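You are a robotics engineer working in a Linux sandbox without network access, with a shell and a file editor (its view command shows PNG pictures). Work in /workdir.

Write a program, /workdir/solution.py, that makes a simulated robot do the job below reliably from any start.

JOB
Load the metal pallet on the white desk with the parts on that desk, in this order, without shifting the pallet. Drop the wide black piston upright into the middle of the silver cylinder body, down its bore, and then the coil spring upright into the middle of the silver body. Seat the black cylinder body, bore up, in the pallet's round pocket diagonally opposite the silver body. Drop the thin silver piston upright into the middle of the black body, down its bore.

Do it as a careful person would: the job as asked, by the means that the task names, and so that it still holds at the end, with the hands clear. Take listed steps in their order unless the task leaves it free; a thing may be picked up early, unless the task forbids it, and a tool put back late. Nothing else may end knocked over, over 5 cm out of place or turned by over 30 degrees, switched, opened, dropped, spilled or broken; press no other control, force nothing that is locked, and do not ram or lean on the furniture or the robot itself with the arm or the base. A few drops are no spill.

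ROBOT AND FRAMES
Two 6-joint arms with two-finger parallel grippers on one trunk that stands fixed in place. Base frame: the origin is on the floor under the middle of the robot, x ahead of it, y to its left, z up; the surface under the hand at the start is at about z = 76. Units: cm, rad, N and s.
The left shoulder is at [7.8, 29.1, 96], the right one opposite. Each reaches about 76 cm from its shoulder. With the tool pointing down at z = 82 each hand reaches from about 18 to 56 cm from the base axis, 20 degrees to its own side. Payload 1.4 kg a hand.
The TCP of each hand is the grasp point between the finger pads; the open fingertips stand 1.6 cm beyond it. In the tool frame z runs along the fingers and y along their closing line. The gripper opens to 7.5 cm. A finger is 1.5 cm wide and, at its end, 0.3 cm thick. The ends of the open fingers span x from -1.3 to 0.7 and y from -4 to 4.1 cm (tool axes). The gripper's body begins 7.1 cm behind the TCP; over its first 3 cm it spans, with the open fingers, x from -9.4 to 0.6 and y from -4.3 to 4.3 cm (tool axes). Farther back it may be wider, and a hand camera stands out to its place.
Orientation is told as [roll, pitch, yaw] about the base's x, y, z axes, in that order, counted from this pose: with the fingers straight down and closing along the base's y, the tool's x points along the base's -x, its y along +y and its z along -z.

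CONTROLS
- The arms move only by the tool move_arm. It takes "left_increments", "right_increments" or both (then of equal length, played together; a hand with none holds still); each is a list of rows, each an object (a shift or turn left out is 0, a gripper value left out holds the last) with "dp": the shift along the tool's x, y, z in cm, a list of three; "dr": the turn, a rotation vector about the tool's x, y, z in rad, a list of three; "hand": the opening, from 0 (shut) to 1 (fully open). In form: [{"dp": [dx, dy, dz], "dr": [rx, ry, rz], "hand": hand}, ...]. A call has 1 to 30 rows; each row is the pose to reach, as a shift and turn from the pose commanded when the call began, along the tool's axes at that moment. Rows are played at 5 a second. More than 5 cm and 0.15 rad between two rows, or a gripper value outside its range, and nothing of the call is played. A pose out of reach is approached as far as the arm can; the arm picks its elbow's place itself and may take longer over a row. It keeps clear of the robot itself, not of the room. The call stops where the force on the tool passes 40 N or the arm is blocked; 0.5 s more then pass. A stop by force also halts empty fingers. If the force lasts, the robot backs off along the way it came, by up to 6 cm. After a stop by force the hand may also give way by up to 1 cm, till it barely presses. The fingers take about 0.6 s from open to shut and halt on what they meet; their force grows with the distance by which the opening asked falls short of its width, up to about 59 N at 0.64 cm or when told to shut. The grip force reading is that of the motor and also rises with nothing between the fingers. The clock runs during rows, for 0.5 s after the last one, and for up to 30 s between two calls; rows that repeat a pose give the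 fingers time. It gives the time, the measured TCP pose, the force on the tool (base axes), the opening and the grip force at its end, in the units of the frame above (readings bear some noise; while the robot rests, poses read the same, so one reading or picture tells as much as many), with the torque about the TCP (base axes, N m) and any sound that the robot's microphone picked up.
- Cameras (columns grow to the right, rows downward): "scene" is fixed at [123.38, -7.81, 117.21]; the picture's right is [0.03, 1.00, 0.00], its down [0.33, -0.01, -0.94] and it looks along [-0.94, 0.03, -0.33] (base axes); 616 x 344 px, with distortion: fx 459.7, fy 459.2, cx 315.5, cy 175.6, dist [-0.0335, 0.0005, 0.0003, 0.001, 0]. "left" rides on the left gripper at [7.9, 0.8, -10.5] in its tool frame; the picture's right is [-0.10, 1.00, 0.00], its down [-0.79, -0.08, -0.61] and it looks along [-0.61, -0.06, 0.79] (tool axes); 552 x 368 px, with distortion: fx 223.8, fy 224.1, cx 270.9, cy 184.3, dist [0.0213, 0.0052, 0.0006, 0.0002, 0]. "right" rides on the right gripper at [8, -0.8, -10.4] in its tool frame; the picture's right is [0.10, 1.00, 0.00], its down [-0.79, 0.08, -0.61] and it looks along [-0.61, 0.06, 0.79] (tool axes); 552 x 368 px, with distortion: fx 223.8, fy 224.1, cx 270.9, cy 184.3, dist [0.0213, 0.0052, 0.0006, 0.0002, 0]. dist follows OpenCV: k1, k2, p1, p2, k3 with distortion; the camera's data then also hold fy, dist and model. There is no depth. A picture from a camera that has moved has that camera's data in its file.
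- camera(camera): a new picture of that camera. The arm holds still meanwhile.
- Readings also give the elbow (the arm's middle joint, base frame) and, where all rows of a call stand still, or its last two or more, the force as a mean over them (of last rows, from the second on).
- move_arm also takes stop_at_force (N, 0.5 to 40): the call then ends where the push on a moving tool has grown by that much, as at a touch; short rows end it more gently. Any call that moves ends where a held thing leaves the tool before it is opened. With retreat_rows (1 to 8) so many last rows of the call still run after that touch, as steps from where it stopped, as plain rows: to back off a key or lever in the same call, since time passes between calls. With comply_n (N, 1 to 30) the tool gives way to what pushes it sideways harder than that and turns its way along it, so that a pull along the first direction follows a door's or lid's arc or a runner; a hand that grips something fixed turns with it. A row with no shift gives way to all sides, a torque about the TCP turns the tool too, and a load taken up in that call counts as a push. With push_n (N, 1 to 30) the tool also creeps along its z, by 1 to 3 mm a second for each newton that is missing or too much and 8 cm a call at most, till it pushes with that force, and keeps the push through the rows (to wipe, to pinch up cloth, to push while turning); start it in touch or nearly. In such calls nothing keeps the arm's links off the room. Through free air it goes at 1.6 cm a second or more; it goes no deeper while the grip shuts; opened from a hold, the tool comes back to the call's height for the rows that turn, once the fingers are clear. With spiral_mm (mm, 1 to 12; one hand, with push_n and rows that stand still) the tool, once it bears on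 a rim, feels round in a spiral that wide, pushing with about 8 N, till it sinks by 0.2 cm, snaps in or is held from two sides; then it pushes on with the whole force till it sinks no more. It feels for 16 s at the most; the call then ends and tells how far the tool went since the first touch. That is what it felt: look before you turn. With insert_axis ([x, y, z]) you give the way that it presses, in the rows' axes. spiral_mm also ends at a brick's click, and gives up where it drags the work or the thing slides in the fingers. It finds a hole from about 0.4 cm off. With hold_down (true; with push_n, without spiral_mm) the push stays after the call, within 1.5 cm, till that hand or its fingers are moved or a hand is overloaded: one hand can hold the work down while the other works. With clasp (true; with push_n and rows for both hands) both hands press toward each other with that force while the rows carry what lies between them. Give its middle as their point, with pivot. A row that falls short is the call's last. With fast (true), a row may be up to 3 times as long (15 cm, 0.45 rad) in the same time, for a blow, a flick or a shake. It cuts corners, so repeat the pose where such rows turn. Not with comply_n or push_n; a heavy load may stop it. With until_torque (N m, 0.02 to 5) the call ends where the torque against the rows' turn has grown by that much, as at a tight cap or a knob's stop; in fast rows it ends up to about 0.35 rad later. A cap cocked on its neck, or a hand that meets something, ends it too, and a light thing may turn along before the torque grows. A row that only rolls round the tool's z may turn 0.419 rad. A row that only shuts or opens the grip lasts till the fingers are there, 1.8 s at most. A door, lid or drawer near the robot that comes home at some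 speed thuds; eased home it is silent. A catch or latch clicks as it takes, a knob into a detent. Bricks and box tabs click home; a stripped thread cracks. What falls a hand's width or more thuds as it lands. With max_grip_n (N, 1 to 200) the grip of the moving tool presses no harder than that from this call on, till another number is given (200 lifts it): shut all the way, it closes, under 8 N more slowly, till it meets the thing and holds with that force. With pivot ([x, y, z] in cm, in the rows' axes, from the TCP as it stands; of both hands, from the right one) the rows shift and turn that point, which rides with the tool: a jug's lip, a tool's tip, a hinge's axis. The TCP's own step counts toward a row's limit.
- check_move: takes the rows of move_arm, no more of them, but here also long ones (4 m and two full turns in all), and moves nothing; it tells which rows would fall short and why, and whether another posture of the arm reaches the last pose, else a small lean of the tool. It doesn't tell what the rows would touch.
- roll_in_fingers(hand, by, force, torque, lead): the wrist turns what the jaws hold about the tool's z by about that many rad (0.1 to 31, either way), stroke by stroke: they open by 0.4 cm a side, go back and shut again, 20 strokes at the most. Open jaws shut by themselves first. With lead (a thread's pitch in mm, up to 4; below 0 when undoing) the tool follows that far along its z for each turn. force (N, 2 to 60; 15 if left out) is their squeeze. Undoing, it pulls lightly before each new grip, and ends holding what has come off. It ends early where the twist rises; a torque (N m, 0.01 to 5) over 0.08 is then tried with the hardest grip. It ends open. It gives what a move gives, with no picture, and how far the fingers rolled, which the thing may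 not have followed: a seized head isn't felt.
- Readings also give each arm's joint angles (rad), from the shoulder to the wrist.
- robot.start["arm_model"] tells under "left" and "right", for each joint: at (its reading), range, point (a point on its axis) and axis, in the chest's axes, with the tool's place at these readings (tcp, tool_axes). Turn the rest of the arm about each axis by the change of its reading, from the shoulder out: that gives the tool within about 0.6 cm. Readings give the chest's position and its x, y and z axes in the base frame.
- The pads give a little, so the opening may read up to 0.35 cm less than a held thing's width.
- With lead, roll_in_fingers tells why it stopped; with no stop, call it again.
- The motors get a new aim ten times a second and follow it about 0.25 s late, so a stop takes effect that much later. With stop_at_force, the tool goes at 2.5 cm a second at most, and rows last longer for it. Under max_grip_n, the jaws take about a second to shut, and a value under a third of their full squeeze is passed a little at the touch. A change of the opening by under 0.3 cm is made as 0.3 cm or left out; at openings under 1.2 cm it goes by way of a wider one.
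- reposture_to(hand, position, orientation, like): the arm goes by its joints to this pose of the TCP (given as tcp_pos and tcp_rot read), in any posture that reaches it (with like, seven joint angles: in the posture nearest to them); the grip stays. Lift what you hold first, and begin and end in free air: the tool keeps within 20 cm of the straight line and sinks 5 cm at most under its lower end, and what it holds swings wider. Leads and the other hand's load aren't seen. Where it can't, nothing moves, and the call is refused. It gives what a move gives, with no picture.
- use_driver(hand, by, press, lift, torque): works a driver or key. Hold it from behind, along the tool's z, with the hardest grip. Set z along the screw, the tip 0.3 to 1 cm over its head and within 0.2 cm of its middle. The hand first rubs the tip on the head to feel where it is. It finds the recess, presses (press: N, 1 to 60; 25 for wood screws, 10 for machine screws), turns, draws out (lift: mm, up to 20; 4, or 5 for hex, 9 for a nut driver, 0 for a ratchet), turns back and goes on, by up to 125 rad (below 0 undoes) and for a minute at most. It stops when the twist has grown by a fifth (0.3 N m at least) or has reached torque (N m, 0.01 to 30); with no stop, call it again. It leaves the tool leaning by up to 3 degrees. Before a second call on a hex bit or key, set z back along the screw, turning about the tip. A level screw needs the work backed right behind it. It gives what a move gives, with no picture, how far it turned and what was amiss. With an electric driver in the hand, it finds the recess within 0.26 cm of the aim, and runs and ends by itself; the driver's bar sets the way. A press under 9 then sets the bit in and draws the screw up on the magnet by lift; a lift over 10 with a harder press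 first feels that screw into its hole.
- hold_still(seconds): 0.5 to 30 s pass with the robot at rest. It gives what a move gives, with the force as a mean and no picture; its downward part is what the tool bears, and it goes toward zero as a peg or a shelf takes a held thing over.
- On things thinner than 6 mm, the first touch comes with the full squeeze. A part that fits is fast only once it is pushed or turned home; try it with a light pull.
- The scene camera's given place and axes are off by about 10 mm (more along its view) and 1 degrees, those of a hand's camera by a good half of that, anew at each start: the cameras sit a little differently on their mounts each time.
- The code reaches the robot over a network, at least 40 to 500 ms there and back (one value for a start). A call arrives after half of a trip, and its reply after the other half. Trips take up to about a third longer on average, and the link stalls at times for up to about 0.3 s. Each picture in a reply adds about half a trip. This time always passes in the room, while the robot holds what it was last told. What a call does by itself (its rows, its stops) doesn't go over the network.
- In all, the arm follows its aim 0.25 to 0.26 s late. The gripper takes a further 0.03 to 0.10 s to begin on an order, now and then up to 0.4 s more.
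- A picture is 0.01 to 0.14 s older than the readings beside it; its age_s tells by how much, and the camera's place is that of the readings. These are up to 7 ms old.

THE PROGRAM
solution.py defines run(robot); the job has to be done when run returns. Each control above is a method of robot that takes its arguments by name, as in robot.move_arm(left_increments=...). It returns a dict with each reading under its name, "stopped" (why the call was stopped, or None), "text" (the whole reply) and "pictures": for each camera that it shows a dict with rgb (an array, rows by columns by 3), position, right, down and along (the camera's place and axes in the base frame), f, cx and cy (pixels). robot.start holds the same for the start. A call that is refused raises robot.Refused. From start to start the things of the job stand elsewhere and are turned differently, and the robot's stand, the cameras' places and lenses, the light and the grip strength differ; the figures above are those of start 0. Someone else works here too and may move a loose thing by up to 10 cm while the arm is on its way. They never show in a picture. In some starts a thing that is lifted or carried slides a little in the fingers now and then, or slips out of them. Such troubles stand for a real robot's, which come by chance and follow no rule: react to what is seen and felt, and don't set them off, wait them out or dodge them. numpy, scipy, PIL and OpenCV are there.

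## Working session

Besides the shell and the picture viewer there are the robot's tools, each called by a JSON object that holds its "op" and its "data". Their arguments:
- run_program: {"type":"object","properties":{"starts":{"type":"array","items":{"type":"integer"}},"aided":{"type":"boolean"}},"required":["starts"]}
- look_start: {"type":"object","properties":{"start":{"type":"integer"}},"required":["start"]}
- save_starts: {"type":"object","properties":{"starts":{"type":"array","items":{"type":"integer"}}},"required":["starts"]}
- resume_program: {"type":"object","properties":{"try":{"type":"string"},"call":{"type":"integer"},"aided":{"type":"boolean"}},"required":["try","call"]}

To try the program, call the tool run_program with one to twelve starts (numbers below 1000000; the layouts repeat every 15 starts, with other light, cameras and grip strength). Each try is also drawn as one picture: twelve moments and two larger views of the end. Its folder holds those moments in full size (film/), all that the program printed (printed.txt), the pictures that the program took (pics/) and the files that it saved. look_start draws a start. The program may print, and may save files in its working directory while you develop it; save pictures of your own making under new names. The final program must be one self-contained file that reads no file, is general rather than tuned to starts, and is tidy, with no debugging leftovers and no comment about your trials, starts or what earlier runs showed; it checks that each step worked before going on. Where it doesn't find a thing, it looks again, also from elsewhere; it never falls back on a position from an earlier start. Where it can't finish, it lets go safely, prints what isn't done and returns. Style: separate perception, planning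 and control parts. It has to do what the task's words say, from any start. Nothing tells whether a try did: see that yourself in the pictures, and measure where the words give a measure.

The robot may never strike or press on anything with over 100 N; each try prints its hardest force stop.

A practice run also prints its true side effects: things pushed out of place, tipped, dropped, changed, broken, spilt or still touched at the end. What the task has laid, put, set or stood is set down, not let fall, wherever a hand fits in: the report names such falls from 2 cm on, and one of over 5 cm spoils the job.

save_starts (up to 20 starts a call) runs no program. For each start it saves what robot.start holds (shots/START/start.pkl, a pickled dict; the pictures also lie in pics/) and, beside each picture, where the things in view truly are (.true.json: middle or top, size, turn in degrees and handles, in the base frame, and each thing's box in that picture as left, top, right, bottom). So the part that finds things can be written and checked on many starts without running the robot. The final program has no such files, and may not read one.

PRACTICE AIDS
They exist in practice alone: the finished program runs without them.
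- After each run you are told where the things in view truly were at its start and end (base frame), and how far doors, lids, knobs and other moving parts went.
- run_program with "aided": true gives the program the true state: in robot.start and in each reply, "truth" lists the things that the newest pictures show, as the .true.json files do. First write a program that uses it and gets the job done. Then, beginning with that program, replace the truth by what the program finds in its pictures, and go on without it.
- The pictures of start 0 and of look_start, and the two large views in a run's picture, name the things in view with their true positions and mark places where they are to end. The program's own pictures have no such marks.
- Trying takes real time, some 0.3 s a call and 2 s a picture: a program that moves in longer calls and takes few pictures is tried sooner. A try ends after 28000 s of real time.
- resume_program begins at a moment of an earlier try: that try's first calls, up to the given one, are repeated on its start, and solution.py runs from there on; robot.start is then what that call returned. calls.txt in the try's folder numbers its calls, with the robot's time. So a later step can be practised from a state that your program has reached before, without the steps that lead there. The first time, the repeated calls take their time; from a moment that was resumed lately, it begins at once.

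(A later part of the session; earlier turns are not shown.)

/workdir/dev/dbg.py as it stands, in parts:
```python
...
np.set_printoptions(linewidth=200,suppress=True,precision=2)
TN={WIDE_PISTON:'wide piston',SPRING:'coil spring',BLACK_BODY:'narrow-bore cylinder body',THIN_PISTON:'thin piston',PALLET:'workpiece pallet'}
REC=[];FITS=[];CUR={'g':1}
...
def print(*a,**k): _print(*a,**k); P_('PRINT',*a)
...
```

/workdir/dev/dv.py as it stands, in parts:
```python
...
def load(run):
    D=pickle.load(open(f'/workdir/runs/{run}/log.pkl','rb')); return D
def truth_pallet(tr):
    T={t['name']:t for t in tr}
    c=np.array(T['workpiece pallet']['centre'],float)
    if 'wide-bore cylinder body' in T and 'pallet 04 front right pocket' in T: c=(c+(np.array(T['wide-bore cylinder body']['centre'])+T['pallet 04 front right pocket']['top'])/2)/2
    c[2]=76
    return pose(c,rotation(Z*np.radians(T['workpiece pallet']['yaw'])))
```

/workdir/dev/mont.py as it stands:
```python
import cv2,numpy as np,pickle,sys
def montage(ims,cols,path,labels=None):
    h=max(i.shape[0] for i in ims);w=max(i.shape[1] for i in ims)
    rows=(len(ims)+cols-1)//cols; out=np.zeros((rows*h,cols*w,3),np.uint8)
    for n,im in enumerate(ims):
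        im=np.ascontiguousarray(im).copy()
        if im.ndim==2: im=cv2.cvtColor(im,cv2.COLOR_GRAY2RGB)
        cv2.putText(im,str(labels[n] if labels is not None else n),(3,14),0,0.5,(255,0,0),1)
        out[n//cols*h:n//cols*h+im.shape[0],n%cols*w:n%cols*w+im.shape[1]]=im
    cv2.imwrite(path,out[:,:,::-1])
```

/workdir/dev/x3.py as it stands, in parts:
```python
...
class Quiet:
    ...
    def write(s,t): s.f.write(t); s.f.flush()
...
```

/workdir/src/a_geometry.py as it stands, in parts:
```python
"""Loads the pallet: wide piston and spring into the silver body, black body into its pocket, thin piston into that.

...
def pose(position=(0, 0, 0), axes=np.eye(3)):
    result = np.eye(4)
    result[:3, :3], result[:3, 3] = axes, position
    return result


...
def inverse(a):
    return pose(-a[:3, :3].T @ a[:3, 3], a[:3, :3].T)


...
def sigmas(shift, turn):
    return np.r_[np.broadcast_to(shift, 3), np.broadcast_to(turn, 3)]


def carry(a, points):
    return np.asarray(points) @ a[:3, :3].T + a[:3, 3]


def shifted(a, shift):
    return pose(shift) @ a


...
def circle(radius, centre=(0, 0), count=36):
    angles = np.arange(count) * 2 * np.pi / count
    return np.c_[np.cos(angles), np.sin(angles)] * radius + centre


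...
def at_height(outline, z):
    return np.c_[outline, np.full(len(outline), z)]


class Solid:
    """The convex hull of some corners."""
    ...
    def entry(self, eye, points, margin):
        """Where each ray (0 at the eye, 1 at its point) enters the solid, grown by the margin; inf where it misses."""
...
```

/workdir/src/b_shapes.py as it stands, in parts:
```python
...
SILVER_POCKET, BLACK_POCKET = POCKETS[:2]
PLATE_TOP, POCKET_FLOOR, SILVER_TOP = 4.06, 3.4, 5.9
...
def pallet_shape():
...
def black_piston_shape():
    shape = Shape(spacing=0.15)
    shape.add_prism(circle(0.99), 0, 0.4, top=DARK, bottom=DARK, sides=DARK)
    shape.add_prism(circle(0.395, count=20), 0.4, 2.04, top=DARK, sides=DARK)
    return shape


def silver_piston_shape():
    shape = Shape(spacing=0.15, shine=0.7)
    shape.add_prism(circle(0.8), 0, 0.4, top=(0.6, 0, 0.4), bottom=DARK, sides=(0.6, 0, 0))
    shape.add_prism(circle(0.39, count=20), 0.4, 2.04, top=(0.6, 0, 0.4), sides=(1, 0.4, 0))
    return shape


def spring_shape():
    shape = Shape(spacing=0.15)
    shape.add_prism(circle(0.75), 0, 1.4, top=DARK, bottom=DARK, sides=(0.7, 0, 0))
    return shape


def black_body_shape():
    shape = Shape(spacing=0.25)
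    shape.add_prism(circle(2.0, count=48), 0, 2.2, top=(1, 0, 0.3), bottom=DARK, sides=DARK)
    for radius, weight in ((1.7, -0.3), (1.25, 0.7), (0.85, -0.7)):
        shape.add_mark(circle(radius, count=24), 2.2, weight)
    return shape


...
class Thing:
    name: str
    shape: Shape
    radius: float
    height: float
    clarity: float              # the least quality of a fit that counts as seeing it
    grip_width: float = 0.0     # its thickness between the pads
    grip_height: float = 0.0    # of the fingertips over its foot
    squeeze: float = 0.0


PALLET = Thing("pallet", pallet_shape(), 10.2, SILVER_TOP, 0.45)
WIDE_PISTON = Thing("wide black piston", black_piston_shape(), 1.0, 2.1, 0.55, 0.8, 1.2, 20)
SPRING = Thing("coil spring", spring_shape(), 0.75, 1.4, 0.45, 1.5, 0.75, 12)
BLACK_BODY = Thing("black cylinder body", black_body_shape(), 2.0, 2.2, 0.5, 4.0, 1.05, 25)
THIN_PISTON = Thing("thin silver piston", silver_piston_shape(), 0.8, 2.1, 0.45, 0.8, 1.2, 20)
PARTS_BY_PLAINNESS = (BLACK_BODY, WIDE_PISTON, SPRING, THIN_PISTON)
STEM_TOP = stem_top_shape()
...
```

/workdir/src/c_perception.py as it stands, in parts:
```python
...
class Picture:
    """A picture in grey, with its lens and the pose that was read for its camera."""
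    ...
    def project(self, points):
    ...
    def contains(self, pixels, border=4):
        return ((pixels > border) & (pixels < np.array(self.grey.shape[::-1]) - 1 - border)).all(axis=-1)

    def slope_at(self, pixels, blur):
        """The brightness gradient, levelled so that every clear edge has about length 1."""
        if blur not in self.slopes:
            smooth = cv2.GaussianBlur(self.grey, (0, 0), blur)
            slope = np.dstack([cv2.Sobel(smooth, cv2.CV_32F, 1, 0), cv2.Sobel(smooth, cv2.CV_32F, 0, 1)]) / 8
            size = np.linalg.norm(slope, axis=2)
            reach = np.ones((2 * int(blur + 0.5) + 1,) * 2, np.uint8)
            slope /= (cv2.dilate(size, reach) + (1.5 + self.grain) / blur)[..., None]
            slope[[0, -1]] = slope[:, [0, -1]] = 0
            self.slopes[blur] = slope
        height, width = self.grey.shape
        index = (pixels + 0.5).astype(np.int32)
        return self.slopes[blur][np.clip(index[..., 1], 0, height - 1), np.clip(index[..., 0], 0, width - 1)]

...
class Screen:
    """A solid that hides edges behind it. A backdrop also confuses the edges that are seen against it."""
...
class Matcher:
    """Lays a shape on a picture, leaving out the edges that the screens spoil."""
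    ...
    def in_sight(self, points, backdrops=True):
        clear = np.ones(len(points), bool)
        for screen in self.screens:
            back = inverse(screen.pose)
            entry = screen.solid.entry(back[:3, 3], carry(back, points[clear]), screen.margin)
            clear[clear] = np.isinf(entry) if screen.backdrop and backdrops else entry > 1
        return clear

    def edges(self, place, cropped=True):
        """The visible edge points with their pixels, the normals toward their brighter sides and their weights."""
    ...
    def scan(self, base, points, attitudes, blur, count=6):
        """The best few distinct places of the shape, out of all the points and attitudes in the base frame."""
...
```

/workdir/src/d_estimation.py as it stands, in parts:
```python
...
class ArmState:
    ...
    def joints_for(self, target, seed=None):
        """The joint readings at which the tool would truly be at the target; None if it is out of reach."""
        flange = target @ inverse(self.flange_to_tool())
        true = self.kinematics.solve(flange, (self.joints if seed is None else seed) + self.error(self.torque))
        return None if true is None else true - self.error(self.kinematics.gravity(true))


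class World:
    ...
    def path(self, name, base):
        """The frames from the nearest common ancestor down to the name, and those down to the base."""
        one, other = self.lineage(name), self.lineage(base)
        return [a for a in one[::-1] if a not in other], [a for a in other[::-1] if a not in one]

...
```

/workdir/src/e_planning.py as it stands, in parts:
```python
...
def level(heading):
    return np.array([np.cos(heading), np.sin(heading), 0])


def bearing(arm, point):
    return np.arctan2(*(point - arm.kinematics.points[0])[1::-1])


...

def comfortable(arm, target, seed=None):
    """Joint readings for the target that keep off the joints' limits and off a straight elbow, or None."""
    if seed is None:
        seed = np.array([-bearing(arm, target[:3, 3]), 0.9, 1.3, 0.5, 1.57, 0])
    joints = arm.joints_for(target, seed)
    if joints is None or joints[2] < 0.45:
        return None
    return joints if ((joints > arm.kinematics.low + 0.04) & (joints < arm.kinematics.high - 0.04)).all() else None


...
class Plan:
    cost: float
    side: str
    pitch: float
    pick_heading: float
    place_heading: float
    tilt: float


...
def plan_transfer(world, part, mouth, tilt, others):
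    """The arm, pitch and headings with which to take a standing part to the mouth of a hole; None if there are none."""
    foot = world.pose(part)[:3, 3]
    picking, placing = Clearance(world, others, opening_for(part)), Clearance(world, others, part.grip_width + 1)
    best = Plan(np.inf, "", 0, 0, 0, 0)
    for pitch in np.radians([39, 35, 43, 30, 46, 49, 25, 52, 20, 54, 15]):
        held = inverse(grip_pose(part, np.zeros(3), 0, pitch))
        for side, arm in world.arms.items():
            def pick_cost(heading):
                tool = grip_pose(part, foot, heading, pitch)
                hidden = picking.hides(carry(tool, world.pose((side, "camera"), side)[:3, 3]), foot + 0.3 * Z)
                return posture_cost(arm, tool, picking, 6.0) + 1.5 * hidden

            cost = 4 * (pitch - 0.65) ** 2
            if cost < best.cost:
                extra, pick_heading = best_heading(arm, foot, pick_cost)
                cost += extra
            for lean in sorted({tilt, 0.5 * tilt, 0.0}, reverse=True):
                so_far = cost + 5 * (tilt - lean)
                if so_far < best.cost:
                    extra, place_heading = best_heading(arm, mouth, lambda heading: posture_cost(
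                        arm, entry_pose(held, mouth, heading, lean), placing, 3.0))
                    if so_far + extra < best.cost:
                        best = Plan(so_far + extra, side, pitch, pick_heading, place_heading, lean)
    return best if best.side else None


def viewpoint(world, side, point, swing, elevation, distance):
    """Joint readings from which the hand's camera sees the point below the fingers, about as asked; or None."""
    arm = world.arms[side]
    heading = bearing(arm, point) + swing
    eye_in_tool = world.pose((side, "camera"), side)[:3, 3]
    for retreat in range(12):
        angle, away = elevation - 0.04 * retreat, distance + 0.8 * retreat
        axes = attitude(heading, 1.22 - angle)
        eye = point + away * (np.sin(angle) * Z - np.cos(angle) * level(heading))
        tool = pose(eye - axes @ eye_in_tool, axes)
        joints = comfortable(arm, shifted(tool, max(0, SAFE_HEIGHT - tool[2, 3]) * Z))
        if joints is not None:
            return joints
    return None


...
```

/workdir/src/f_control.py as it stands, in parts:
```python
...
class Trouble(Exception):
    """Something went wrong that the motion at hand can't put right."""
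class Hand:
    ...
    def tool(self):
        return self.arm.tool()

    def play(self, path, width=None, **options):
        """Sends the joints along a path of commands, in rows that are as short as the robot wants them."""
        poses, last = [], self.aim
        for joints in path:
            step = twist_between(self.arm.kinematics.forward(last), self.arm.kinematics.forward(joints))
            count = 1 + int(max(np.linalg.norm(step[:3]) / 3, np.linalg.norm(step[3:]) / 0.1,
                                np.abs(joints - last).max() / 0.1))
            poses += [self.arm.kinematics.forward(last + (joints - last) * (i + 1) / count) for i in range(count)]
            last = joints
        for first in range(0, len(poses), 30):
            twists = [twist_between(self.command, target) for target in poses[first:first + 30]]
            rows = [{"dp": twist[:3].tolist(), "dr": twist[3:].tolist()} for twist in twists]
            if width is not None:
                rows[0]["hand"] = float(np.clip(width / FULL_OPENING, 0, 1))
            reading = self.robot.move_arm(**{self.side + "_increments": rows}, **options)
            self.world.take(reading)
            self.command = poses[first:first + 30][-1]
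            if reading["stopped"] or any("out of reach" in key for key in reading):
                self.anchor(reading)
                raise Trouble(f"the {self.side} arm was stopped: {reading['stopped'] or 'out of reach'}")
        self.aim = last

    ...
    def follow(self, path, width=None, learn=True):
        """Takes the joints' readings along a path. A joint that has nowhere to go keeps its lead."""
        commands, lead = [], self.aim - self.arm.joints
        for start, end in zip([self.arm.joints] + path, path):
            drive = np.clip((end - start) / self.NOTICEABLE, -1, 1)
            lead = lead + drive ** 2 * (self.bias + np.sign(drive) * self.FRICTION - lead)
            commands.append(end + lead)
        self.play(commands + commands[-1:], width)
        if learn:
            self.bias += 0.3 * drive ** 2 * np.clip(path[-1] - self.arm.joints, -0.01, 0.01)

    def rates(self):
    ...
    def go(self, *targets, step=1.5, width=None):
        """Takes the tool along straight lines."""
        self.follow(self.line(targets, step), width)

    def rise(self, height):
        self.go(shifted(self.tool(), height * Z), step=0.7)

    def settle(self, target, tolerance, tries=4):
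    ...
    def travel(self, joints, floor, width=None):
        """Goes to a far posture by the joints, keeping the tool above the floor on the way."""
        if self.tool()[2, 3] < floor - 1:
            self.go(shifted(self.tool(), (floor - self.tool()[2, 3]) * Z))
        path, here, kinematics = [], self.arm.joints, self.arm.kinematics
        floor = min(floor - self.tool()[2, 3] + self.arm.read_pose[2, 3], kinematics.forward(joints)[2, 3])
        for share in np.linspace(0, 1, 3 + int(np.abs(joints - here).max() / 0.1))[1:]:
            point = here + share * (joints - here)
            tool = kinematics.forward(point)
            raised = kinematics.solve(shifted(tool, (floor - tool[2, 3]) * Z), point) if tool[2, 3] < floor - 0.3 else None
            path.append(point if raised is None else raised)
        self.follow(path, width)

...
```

View /workdir/view/a.png

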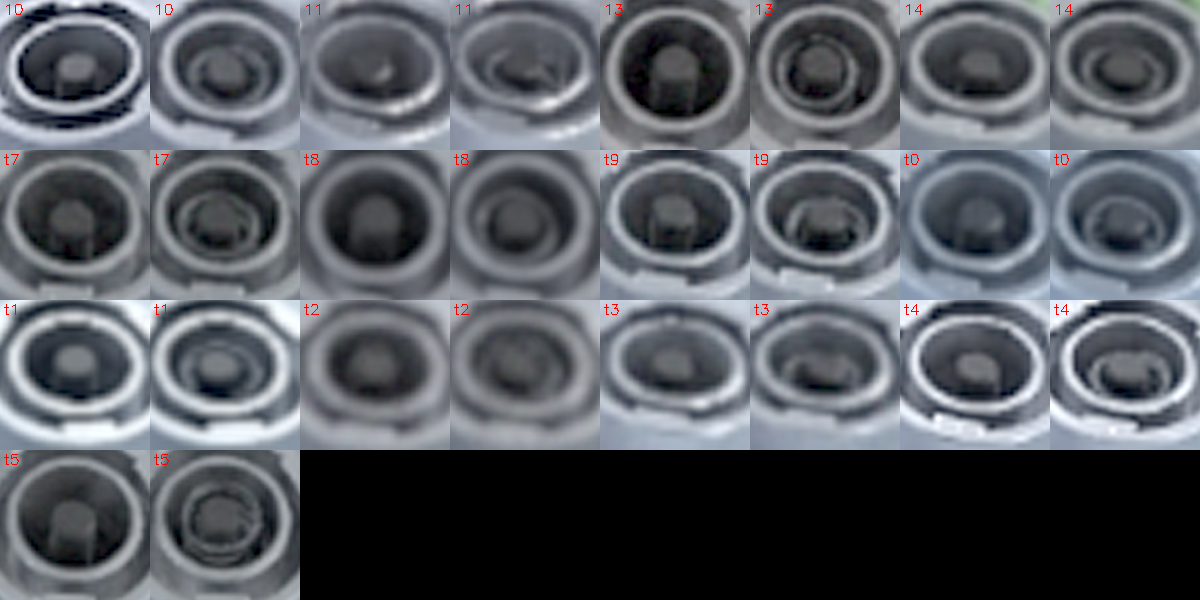

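```bash
cd /workdir/dev; cat > q7.py <<'E'
from dv import *
import glob,re
def tone(p,place,r,z,sel=None):
    pts=at_height(circle(r,SILVER_POCKET),z); uv=p.project(carry(place,pts)).astype('f4')
    v=cv2.remap(p.smooth,uv[None],None,cv2.INTER_LINEAR)[0]
    return v
for run in sorted(glob.glob('../runs/01[56]_*')):
    L=open(run+'/log.txt').read(); D=pickle.load(open(run+'/rec.pkl','rb'))
    ns=[int(m) for m in re.findall(r'\[(\d+)\] ===== (?:coil|black)',L)]
    if len(ns)<2: continue
    o=[]
    for n in ns:
        f=[f for f in D['fits'] if f['n']==n and f['name']=='pallet'][0]; p=Picture(f['data']); P=f['post']
        gap=np.mean([tone(p,P,r,5.5) for r in (.55,.65,.75)]); stem=np.mean([tone(p,P,r,5.79) for r in (.1,.2)]); rim=np.median(tone(p,P,1.15,5.9))
        o.append((gap,stem,rim))
    o=np.array(o); print(run[-2:],o.round(0).tolist(),(o[:,0]/o[:,1]).round(2),(o[:,0]/o[:,2]).round(2),'%.2f %.2f'%((o[1,0]/o[1,1])/(o[0,0]/o[0,1]),(o[1,0]/o[1,2])/(o[0,0]/o[0,2])))
E
python q7.py
```

```text
10 [[35.0, 69.0, 124.0], [45.0, 54.0, 110.0]] [0.5  0.83] [0.28 0.41] 1.66 1.46
11 [[36.0, 40.0, 81.0], [58.0, 39.0, 83.0]] [0.9  1.49] [0.45 0.7 ] 1.67 1.58
13 [[8.0, 43.0, 98.0], [30.0, 40.0, 99.0]] [0.19 0.75] [0.09 0.3 ] 3.83 3.48
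14 [[38.0, 47.0, 101.0], [46.0, 43.0, 94.0]] [0.81 1.05] [0.37 0.48] 1.30 1.30
t7 [[14.0, 36.0, 91.0], [32.0, 36.0, 86.0]] [0.38 0.9 ] [0.15 0.37] 2.39 2.50
t8 [[10.0, 37.0, 83.0], [29.0, 38.0, 84.0]] [0.27 0.77] [0.12 0.34] 2.82 2.83
t9 [[31.0, 48.0, 113.0], [46.0, 51.0, 107.0]] [0.64 0.91] [0.27 0.43] 1.43 1.59
t0 [[29.0, 41.0, 95.0], [48.0, 44.0, 100.0]] [0.7  1.08] [0.3  0.47] 1.54 1.56
t1 [[53.0, 74.0, 163.0], [66.0, 71.0, 151.0]] [0.71 0.93] [0.32 0.44] 1.31 1.37
t2 [[32.0, 47.0, 91.0], [48.0, 44.0, 87.0]] [0.67 1.1 ] [0.35 0.55] 1.63 1.60
t3 [[56.0, 58.0, 113.0], [60.0, 50.0, 101.0]] [0.97 1.18] [0.5  0.59] 1.22 1.18
t4 [[44.0, 69.0, 147.0], [67.0, 72.0, 142.0]] [0.64 0.92] [0.3  0.47] 1.44 1.56
t5 [[13.0, 39.0, 94.0], [30.0, 40.0, 91.0]] [0.34 0.74] [0.14 0.33] 2.16 2.31
```

```bash
cd /workdir/dev; cat > q8.py <<'E'
from dv import *
import glob,re
TN={WIDE_PISTON:'wide piston',SPRING:'coil spring',BLACK_BODY:'narrow-bore cylinder body',THIN_PISTON:'thin piston'}
def tones(p,pts):
    uv=p.project(pts).astype('f4'); k=p.contains(uv,1)
    return cv2.remap(p.smooth,uv[k][None],None,cv2.INTER_LINEAR)[0] if k.any() else np.zeros(0)
def feats(m,part,place):
    ring=at_height(np.vstack([circle(part.radius+a,count=24) for a in (0.6,1.3)]),0)
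    eye=inverse(place)[:3,3]
    for s in part.shape.solids: ring=ring[np.isinf(s.entry(eye,ring,0.25))]
    ring=carry(place,ring); ring=ring[m.in_sight(ring,False)]
    a=tones(m.picture,ring)
    ins=np.vstack([0.5*(s.corners+s.corners.mean(0)) for s in part.shape.solids]); b=tones(m.picture,carry(place,ins))
    if len(a)<5 or len(b)<5: return [0,0,0,0,len(a)]
    md=np.median(a); return [np.mean(np.abs(a/md-1)<0.15),np.median(b)/md,md/np.percentile(m.picture.smooth,90),np.mean(np.abs(a/md-1)<0.25),len(a)]
out=[]
runs=sorted(glob.glob('../runs/01[56]_*'))[int(sys.argv[1])::2]
for run in runs:
    D=pickle.load(open(run+'/rec.pkl','rb')); T=D['start']['truth']; P=truth_pallet(T)
    tr={p:[np.array(t['centre']) for t in T if t['name']==n and t['centre'][0]<100][0] for p,n in TN.items()}
    for f in D['fits']:
        if f['name']=='pallet' and f['q']>.45 and f['n']<=22:
            base=f['post']@inverse(P); scr=[Screen(Solid(a),*b) for a,*b in f['scr'] if b[2]]+[Screen(s,f['post'],0.1) for s in PALLET.shape.solids]
            pic=Picture(f['data'])
            for part in TN:
                m=Matcher(pic,part.shape,scr)
                x,y=np.meshgrid(np.arange(24,90,.25),np.arange(-45,45,.25))
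                for place in m.scan(base,at_height(np.c_[x.ravel(),y.ravel()],76),[np.eye(3)],1.4):
                    fit=m.fit(place,np.diag(sigmas([0.25,0.25,0.05],0.01)**2)); share=min(1,fit.support/(0.7*m.edges(place,False)[3].sum()))
                    xy=(inverse(base)@fit.pose)[:2,3]; d={p.name:np.linalg.norm(xy-c[:2]) for p,c in tr.items()}; near=min(d,key=d.get)
                    out.append(dict(run=run[8:],n=f['n'],src=f['source'],part=part.name,q=fit.quality*share,xy=xy,what=near if d[near]<(.8 if near==part.name else 3) else 'none',f=feats(m,part,fit.pose),dist=np.linalg.norm(fit.pose[:3,3])))
pickle.dump(out,open(f'sight{sys.argv[1]}.pkl','wb'))
E
export OMP_NUM_THREADS=1; time (python q8.py 0 & python q8.py 1; wait)
cat > q9.py <<'E'
import pickle,numpy as np
S=pickle.load(open('sight0.pkl','rb'))+pickle.load(open('sight1.pkl','rb'))
for part in sorted({s['part'] for s in S}):
    for what in sorted({s['what'] for s in S}):
        A=np.array([[s['q']]+s['f'] for s in S if s['part']==part and s['what']==what and s['q']>.38])
        if len(A): print(part[:10],'|',what[:10],len(A),*['%s %.2f %.2f %.2f %.2f %.2f |'%(n,*np.percentile(A[:,i],[0,5,50,95,100])) for i,n in enumerate(['q','plain','ratio','white'])])
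E
python q9.py
```

```text
black cyli | black cyli 142 q 0.40 0.59 0.80 0.86 0.87 | plain 0.83 0.88 1.00 1.00 1.00 | ratio 0.12 0.17 0.22 0.27 0.31 | white 0.75 0.78 0.86 0.95 1.01 |
black cyli | none 20 q 0.38 0.38 0.40 0.46 0.51 | plain 0.19 0.21 0.48 1.00 1.00 | ratio 0.17 0.48 0.76 0.99 0.99 | white 0.31 0.32 0.49 0.81 1.01 |
coil sprin | black cyli 79 q 0.38 0.39 0.49 0.65 0.72 | plain 0.04 0.10 0.39 0.62 0.87 | ratio 0.10 0.15 0.24 0.66 0.94 | white 0.15 0.18 0.24 0.88 0.91 |
coil sprin | coil sprin 75 q 0.73 0.83 0.93 0.96 0.97 | plain 0.43 0.51 1.00 1.00 1.00 | ratio 0.45 0.50 0.57 0.68 0.76 | white 0.51 0.59 0.77 0.97 1.00 |
coil sprin | none 470 q 0.38 0.41 0.54 0.73 0.92 | plain 0.00 0.06 0.43 0.91 1.00 | ratio 0.09 0.13 0.47 0.83 0.99 | white 0.10 0.26 0.56 0.84 1.13 |
coil sprin | thin silve 63 q 0.38 0.40 0.49 0.60 0.66 | plain 0.70 0.76 1.00 1.00 1.00 | ratio 0.60 0.66 0.72 0.86 1.04 | white 0.71 0.76 0.92 1.02 1.19 |
coil sprin | wide black 48 q 0.38 0.38 0.44 0.57 0.63 | plain 0.74 0.83 0.97 1.00 1.00 | ratio 0.16 0.17 0.20 0.29 0.46 | white 0.63 0.67 0.82 0.92 0.98 |
thin silve | black cyli 9 q 0.40 0.40 0.42 0.49 0.50 | plain 0.00 0.00 0.21 0.55 0.74 | ratio 0.10 0.10 0.18 1.03 1.23 | white 0.18 0.19 0.22 0.76 0.87 |
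thin silve | coil sprin 51 q 0.39 0.41 0.53 0.62 0.67 | plain 0.57 0.65 0.97 1.00 1.00 | ratio 0.45 0.50 0.57 0.68 0.79 | white 0.52 0.61 0.78 0.95 1.01 |
thin silve | none 468 q 0.38 0.39 0.48 0.58 0.64 | plain 0.00 0.06 0.45 1.00 1.00 | ratio 0.14 0.29 0.50 0.92 2.59 | white 0.26 0.38 0.65 0.98 1.20 |
thin silve | thin silve 83 q 0.39 0.42 0.69 0.80 0.83 | plain 0.50 0.79 1.00 1.00 1.00 | ratio 0.58 0.61 0.68 0.76 0.88 | white 0.66 0.73 0.90 1.00 1.05 |
thin silve | wide black 62 q 0.40 0.41 0.59 0.72 0.81 | plain 0.76 0.86 1.00 1.00 1.00 | ratio 0.15 0.16 0.19 0.25 0.35 | white 0.59 0.66 0.81 0.93 0.98 |
wide black | black cyli 9 q 0.38 0.38 0.40 0.53 0.59 | plain 0.00 0.03 0.23 0.71 0.78 | ratio 0.25 0.26 0.40 0.57 0.60 | white 0.21 0.22 0.54 0.92 0.95 |
wide black | coil sprin 33 q 0.38 0.39 0.42 0.51 0.54 | plain 0.56 0.68 0.98 1.00 1.00 | ratio 0.43 0.47 0.57 0.69 0.72 | white 0.53 0.65 0.80 0.95 0.99 |
wide black | none 339 q 0.38 0.38 0.45 0.56 0.65 | plain 0.00 0.09 0.58 1.00 1.00 | ratio 0.19 0.31 0.49 0.90 0.98 | white 0.22 0.37 0.65 1.08 1.16 |
wide black | thin silve 80 q 0.39 0.40 0.49 0.67 0.72 | plain 0.68 0.76 1.00 1.00 1.00 | ratio 0.58 0.62 0.68 0.76 0.91 | white 0.69 0.78 0.92 1.02 1.20 |
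wide black | wide black 68 q 0.71 0.83 0.97 0.98 0.98 | plain 0.81 0.85 1.00 1.00 1.00 | ratio 0.16 0.17 0.21 0.27 0.34 | white 0.61 0.67 0.83 0.94 0.99 |
real	5m2.130s
user	9m48.607s
sys	0m4.037s
```

```bash
cd /workdir/dev; cat > q9.py <<'E'
import pickle,numpy as np
S=pickle.load(open('sight0.pkl','rb'))+pickle.load(open('sight1.pkl','rb'))
R={'black':(0,.42),'wide ':(0,.42),'coil ':(.38,.8),'thin ':(.52,.95)}
for s in S:
    lo,hi=R[s['part'][:5]]; s['s']=s['q']*min(1,s['f'][0]/.8)*(lo<s['f'][1]<hi)*(s['f'][2]>.45)
for part in sorted({s['part'] for s in S}):
    for what in sorted({s['what'] for s in S}):
        A=[s for s in S if s['part']==part and s['what']==what and (s['s']>.4 or what==part)]
        if A: print(part[:10],'|',what[:10],len(A),np.percentile([s['s'] for s in A],[0,5,20,50,95,100]).round(2))
    print('    ',' '.join('%s/%d%s %.2f(%.0f,%.0f)'%(s['run'][-2:],s['n'],s['src'][0],s['s'],*s['xy']) for s in sorted([s for s in S if s['part']==part and s['what']=='none' and s['s']>.4],key=lambda s:-s['s'])[:22]))
E
python q9.py
```

```text
black cyli | black cyli 143 [0.34 0.57 0.74 0.8  0.86 0.87]
     
coil sprin | coil sprin 75 [0.48 0.57 0.82 0.93 0.96 0.97]
coil sprin | none 40 [0.42 0.44 0.47 0.55 0.74 0.77]
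coil sprin | thin silve 52 [0.4  0.42 0.45 0.5  0.61 0.66]
coil sprin | wide black 1 [0.54 0.54 0.54 0.54 0.54 0.54]
     t8/13r 0.77(78,16) 10/13r 0.76(81,22) t2/13r 0.74(82,18) t8/15r 0.70(84,13) t8/15r 0.66(79,9) t2/13r 0.66(89,23) 12/6l 0.65(88,34) t0/6l 0.65(84,32) t2/13r 0.64(81,17) t2/15r 0.63(87,12) t9/19r 0.62(86,21) t1/20s 0.62(61,-8) 12/17r 0.62(85,34) t5/15r 0.60(83,13) 14/21r 0.58(51,24) t2/15r 0.58(88,13) 14/21r 0.57(53,26) t2/15r 0.57(85,11) 10/22s 0.56(87,22) 14/6l 0.55(86,14) t3/17r 0.54(81,12) t8/22s 0.54(41,-11)
thin silve | coil sprin 41 [0.41 0.42 0.45 0.53 0.62 0.67]
thin silve | none 67 [0.4  0.41 0.43 0.47 0.59 0.64]
thin silve | thin silve 83 [0.39 0.42 0.51 0.69 0.8  0.83]
     t9/4l 0.64(90,-37) 10/4l 0.61(89,-36) t7/8l 0.60(90,-36) t1/8l 0.59(86,-40) 13/19r 0.59(89,19) 14/13r 0.58(79,3) 10/8l 0.58(90,-36) t0/17r 0.56(49,19) t4/13r 0.56(59,9) 13/13r 0.55(79,-1) t3/10l 0.55(90,-36) t7/4l 0.55(90,-37) 14/21r 0.55(57,18) t1/4l 0.54(86,-40) t1/8l 0.54(87,-41) t2/4l 0.53(89,-36) t9/10l 0.52(90,-37) t2/10l 0.50(90,-37) t4/13r 0.50(77,-0) 12/13r 0.50(83,5) t8/13r 0.50(71,-4) t9/8l 0.50(90,-36)
wide black | black cyli 1 [0.58 0.58 0.58 0.58 0.58 0.58]
wide black | none 26 [0.4  0.4  0.42 0.44 0.51 0.57]
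wide black | wide black 68 [0.71 0.83 0.95 0.97 0.98 0.98]
     14/22s 0.57(85,16) t2/19r 0.51(79,15) t1/11r 0.50(83,14) t7/13r 0.50(89,25) 10/13r 0.48(82,23) 10/19r 0.48(76,18) 10/19r 0.48(76,18) t4/13r 0.48(83,20) t1/22r 0.46(74,12) t7/13r 0.46(82,20) t9/15r 0.46(84,10) t3/19r 0.45(80,18) t9/13r 0.44(83,18) 14/13r 0.44(82,21) t2/15r 0.44(84,10) 10/22s 0.43(88,30) t4/17r 0.43(73,23) t1/17r 0.43(79,7) 13/13r 0.43(79,16) 14/19r 0.43(82,19) t9/19r 0.42(82,18) t1/17r 0.42(84,12)
```

```bash
cd /workdir/src; cp -r /workdir/src /workdir/dev/src_v2; python - <<'E'
import re
def sub(f,a,b,n=1):
    s=open(f).read(); assert s.count(a)>=1,(f,a); open(f,'w').write(s.replace(a,b) if n==0 else s.replace(a,b,n))
# ---- shapes
sub('b_shapes.py','''    clarity: float              # the least quality of a fit that counts as seeing it
    grip_width''','''    clarity: float              # the least quality of a fit that counts as seeing it where it is expected
    likeness: float             # the same where it isn't
    tone: tuple = ()            # the range of its brightness over the desk's
    grip_width''')
s=open('b_shapes.py').read()
a=s.index('PALLET = Thing('); b=s.index('PARTS_BY_PLAINNESS')
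s=s[:a]+'''PALLET = Thing("pallet", pallet_shape(), 10.2, SILVER_TOP, 0.45, 0.55)
WIDE_PISTON = Thing("wide black piston", black_piston_shape(), 1.0, 2.1, 0.55, 0.68, (0, 0.45), 0.8, 1.2, 20)
SPRING = Thing("coil spring", spring_shape(), 0.75, 1.4, 0.45, 0.68, (0.35, 0.82), 1.5, 0.75, 12)
BLACK_BODY = Thing("black cylinder body", black_body_shape(), 2.0, 2.2, 0.5, 0.55, (0, 0.45), 4.0, 1.05, 25)
THIN_PISTON = Thing("thin silver piston", silver_piston_shape(), 0.8, 2.1, 0.45, 0.48, (0.48, 1.0), 0.8, 1.2, 20)
'''+s[b:]
open('b_shapes.py','w').write(s)
# ---- perception
sub('c_perception.py','''    def slope_at(self''','''    def tones(self, points):
        """The brightness at those of the points that lie in the picture."""
        column, row = self.project(points)[self.contains(self.project(points))].round().astype(int).T
        return self.smooth[row, column]

    def slope_at(self''')
sub('c_perception.py','''        clear = np.ones(len(points), bool)
        for screen in self.screens:
            back = inverse(screen.pose)
            entry = screen.solid.entry(back[:3, 3], carry(back, points[clear]), screen.margin)
            clear[clear] = np.isinf(entry) if screen.backdrop and backdrops else entry > 1
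        return clear
''','''        nearest, confusing = np.full(len(points), np.inf), np.zeros(len(points), bool)
        for screen in self.screens:
            back = inverse(screen.pose)
            entry = screen.solid.entry(back[:3, 3], carry(back, points), screen.margin)
            confusing[entry < nearest] = screen.backdrop and backdrops
            nearest = np.minimum(nearest, entry)
        return (nearest > 1) & ~confusing

    def contrast(self, place):
        """The shape's brightness over that of the ground round it, and the share of that ground that is even."""
        inside = carry(place, np.vstack([(a.corners + a.corners.mean(axis=0)) / 2 for a in self.shape.solids]))
        radius = max(np.linalg.norm(solid.corners[:, :2], axis=1).max() for solid in self.shape.solids)
        ground = at_height(np.vstack([circle(radius + 0.6), circle(radius + 1.3)]), 0)
        for solid in self.shape.solids:
            ground = ground[np.isinf(solid.entry(inverse(place)[:3, 3], ground, 0.25))]
        ground = carry(place, ground)
        inside, ground = self.picture.tones(inside), self.picture.tones(ground[self.in_sight(ground, backdrops=False)])
        if min(len(inside), len(ground)) < 5:
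            return 0.0, 0.0
        usual = max(np.median(ground), 1.0)
        return np.median(inside) / usual, np.mean(np.abs(ground / usual - 1) < 0.15)
''')
# ---- planning
sub('e_planning.py','''def comfortable(arm, target, seed=None):
    """Joint readings for the target that keep off the joints' limits and off a straight elbow, or None."""''','''def comfortable(arm, target, seed=None, bend=0.45):
    """Joint readings for the target that keep off the joints' limits and bend the elbow that much, or None."""''')
sub('e_planning.py','joints[2] < 0.45:','joints[2] < bend:')
sub('e_planning.py','''    for retreat in range(12):
        angle, away = elevation - 0.04 * retreat, distance + 0.8 * retreat''','''    for retreat in range(20):
        angle, away = elevation - 0.025 * retreat, distance + 0.7 * retreat''')
sub('e_planning.py','tool[2, 3]) * Z))\n        if joints is not None','tool[2, 3]) * Z), bend=0.72)\n        if joints is not None')
sub('e_planning.py','''    side: str
    pitch''','''    side: str
    origin: np.ndarray
    pitch''')
sub('e_planning.py','Plan(np.inf, "", 0, 0, 0, 0)','Plan(np.inf, "", foot, 0, 0, 0, 0)')
sub('e_planning.py','Plan(so_far + extra, side, pitch','Plan(so_far + extra, side, foot, pitch')
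# ---- control
sub('f_control.py','''            reading = self.robot.move_arm(**{self.side + "_increments": rows}, **options)
''','''            try:
                reading = self.robot.move_arm(**{self.side + "_increments": rows}, **options)
            except self.robot.Refused as refusal:
                raise Trouble(f"the {self.side} arm refused a move: {refusal}") from refusal
''')
sub('f_control.py','''        self.play(commands + commands[-1:], width)
''','''        self.play(commands + commands[-1:], width)
        if np.abs(path[-1] - self.arm.joints).max() > 0.03:    # a stretched arm swings on for a while
            self.play(commands[-1:] * 5)
''')
sub('f_control.py','''    def rise(self, height):
        self.go(shifted(self.tool(), height * Z), step=0.7)
''','''    def rise(self, height, step=0.7):
        """Goes up, and back toward the shoulder too where the arm is stretched too far for that."""
        back = -level(bearing(self.arm, self.tool()[:3, 3]))
        targets = [shifted(self.tool(), height * (Z + share * back)) for share in (0, 0.3, 0.6, 1)]
        self.go(next((target for target in targets if self.arm.joints_for(target) is not None), targets[0]), step=step)
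''')
sub('f_control.py','''            self.go(shifted(self.tool(), (floor - self.tool()[2, 3]) * Z))
''','''            self.rise(floor - self.tool()[2, 3], step=1.5)
''')
E
grep -c SEEK ../runs/01[56]*/log.txt | tr '\n' ' ' | sed 's/..\/runs\///g; s/\/log.txt//g'; cd ../dev; python - <<'E'
import pickle,glob,numpy as np
A=np.array([(f['q'],f['source']=='scene') for r in glob.glob('../runs/01[56]_*') for f in pickle.load(open(r+'/rec.pkl','rb'))['fits'] if f['name']=='pallet' and f['q']>0])
print(np.percentile(A[A[:,1]==0,0],[0,1,2,5,10,50]).round(2),np.percentile(A[A[:,1]==1,0],[0,2,5,10,50]).round(2))
E
grep -h "pallet q 0.[0-3]" ../runs/01[56]*/log.txt | grep -v "sup [0-9] " | cut -c1-36 | tr '\n' ';'
```

```text
015_start10:1 015_start11:1 015_start12:1 015_start13:1 015_start14:1 015_start7:1 015_start8:1 015_start9:1 016_start0:1 016_start1:1 016_start2:1 016_start3:2 016_start4:1 016_start5:1 [0.07 0.4  0.51 0.57 0.61 0.74] [0.57 0.57 0.65 0.66 0.73]
[136] l pallet q 0.26 sup 72 inn [-0;[95] l pallet q 0.38 sup 18 inn [-0.;[86] r pallet q 0.21 sup 21 inn [ 0.;[94] r pallet q 0.33 sup 25 inn [ 0.;[93] l pallet q 0.32 sup 25 inn [ 0.;[81] l pallet q 0.07 sup 189 inn [ 0;
```

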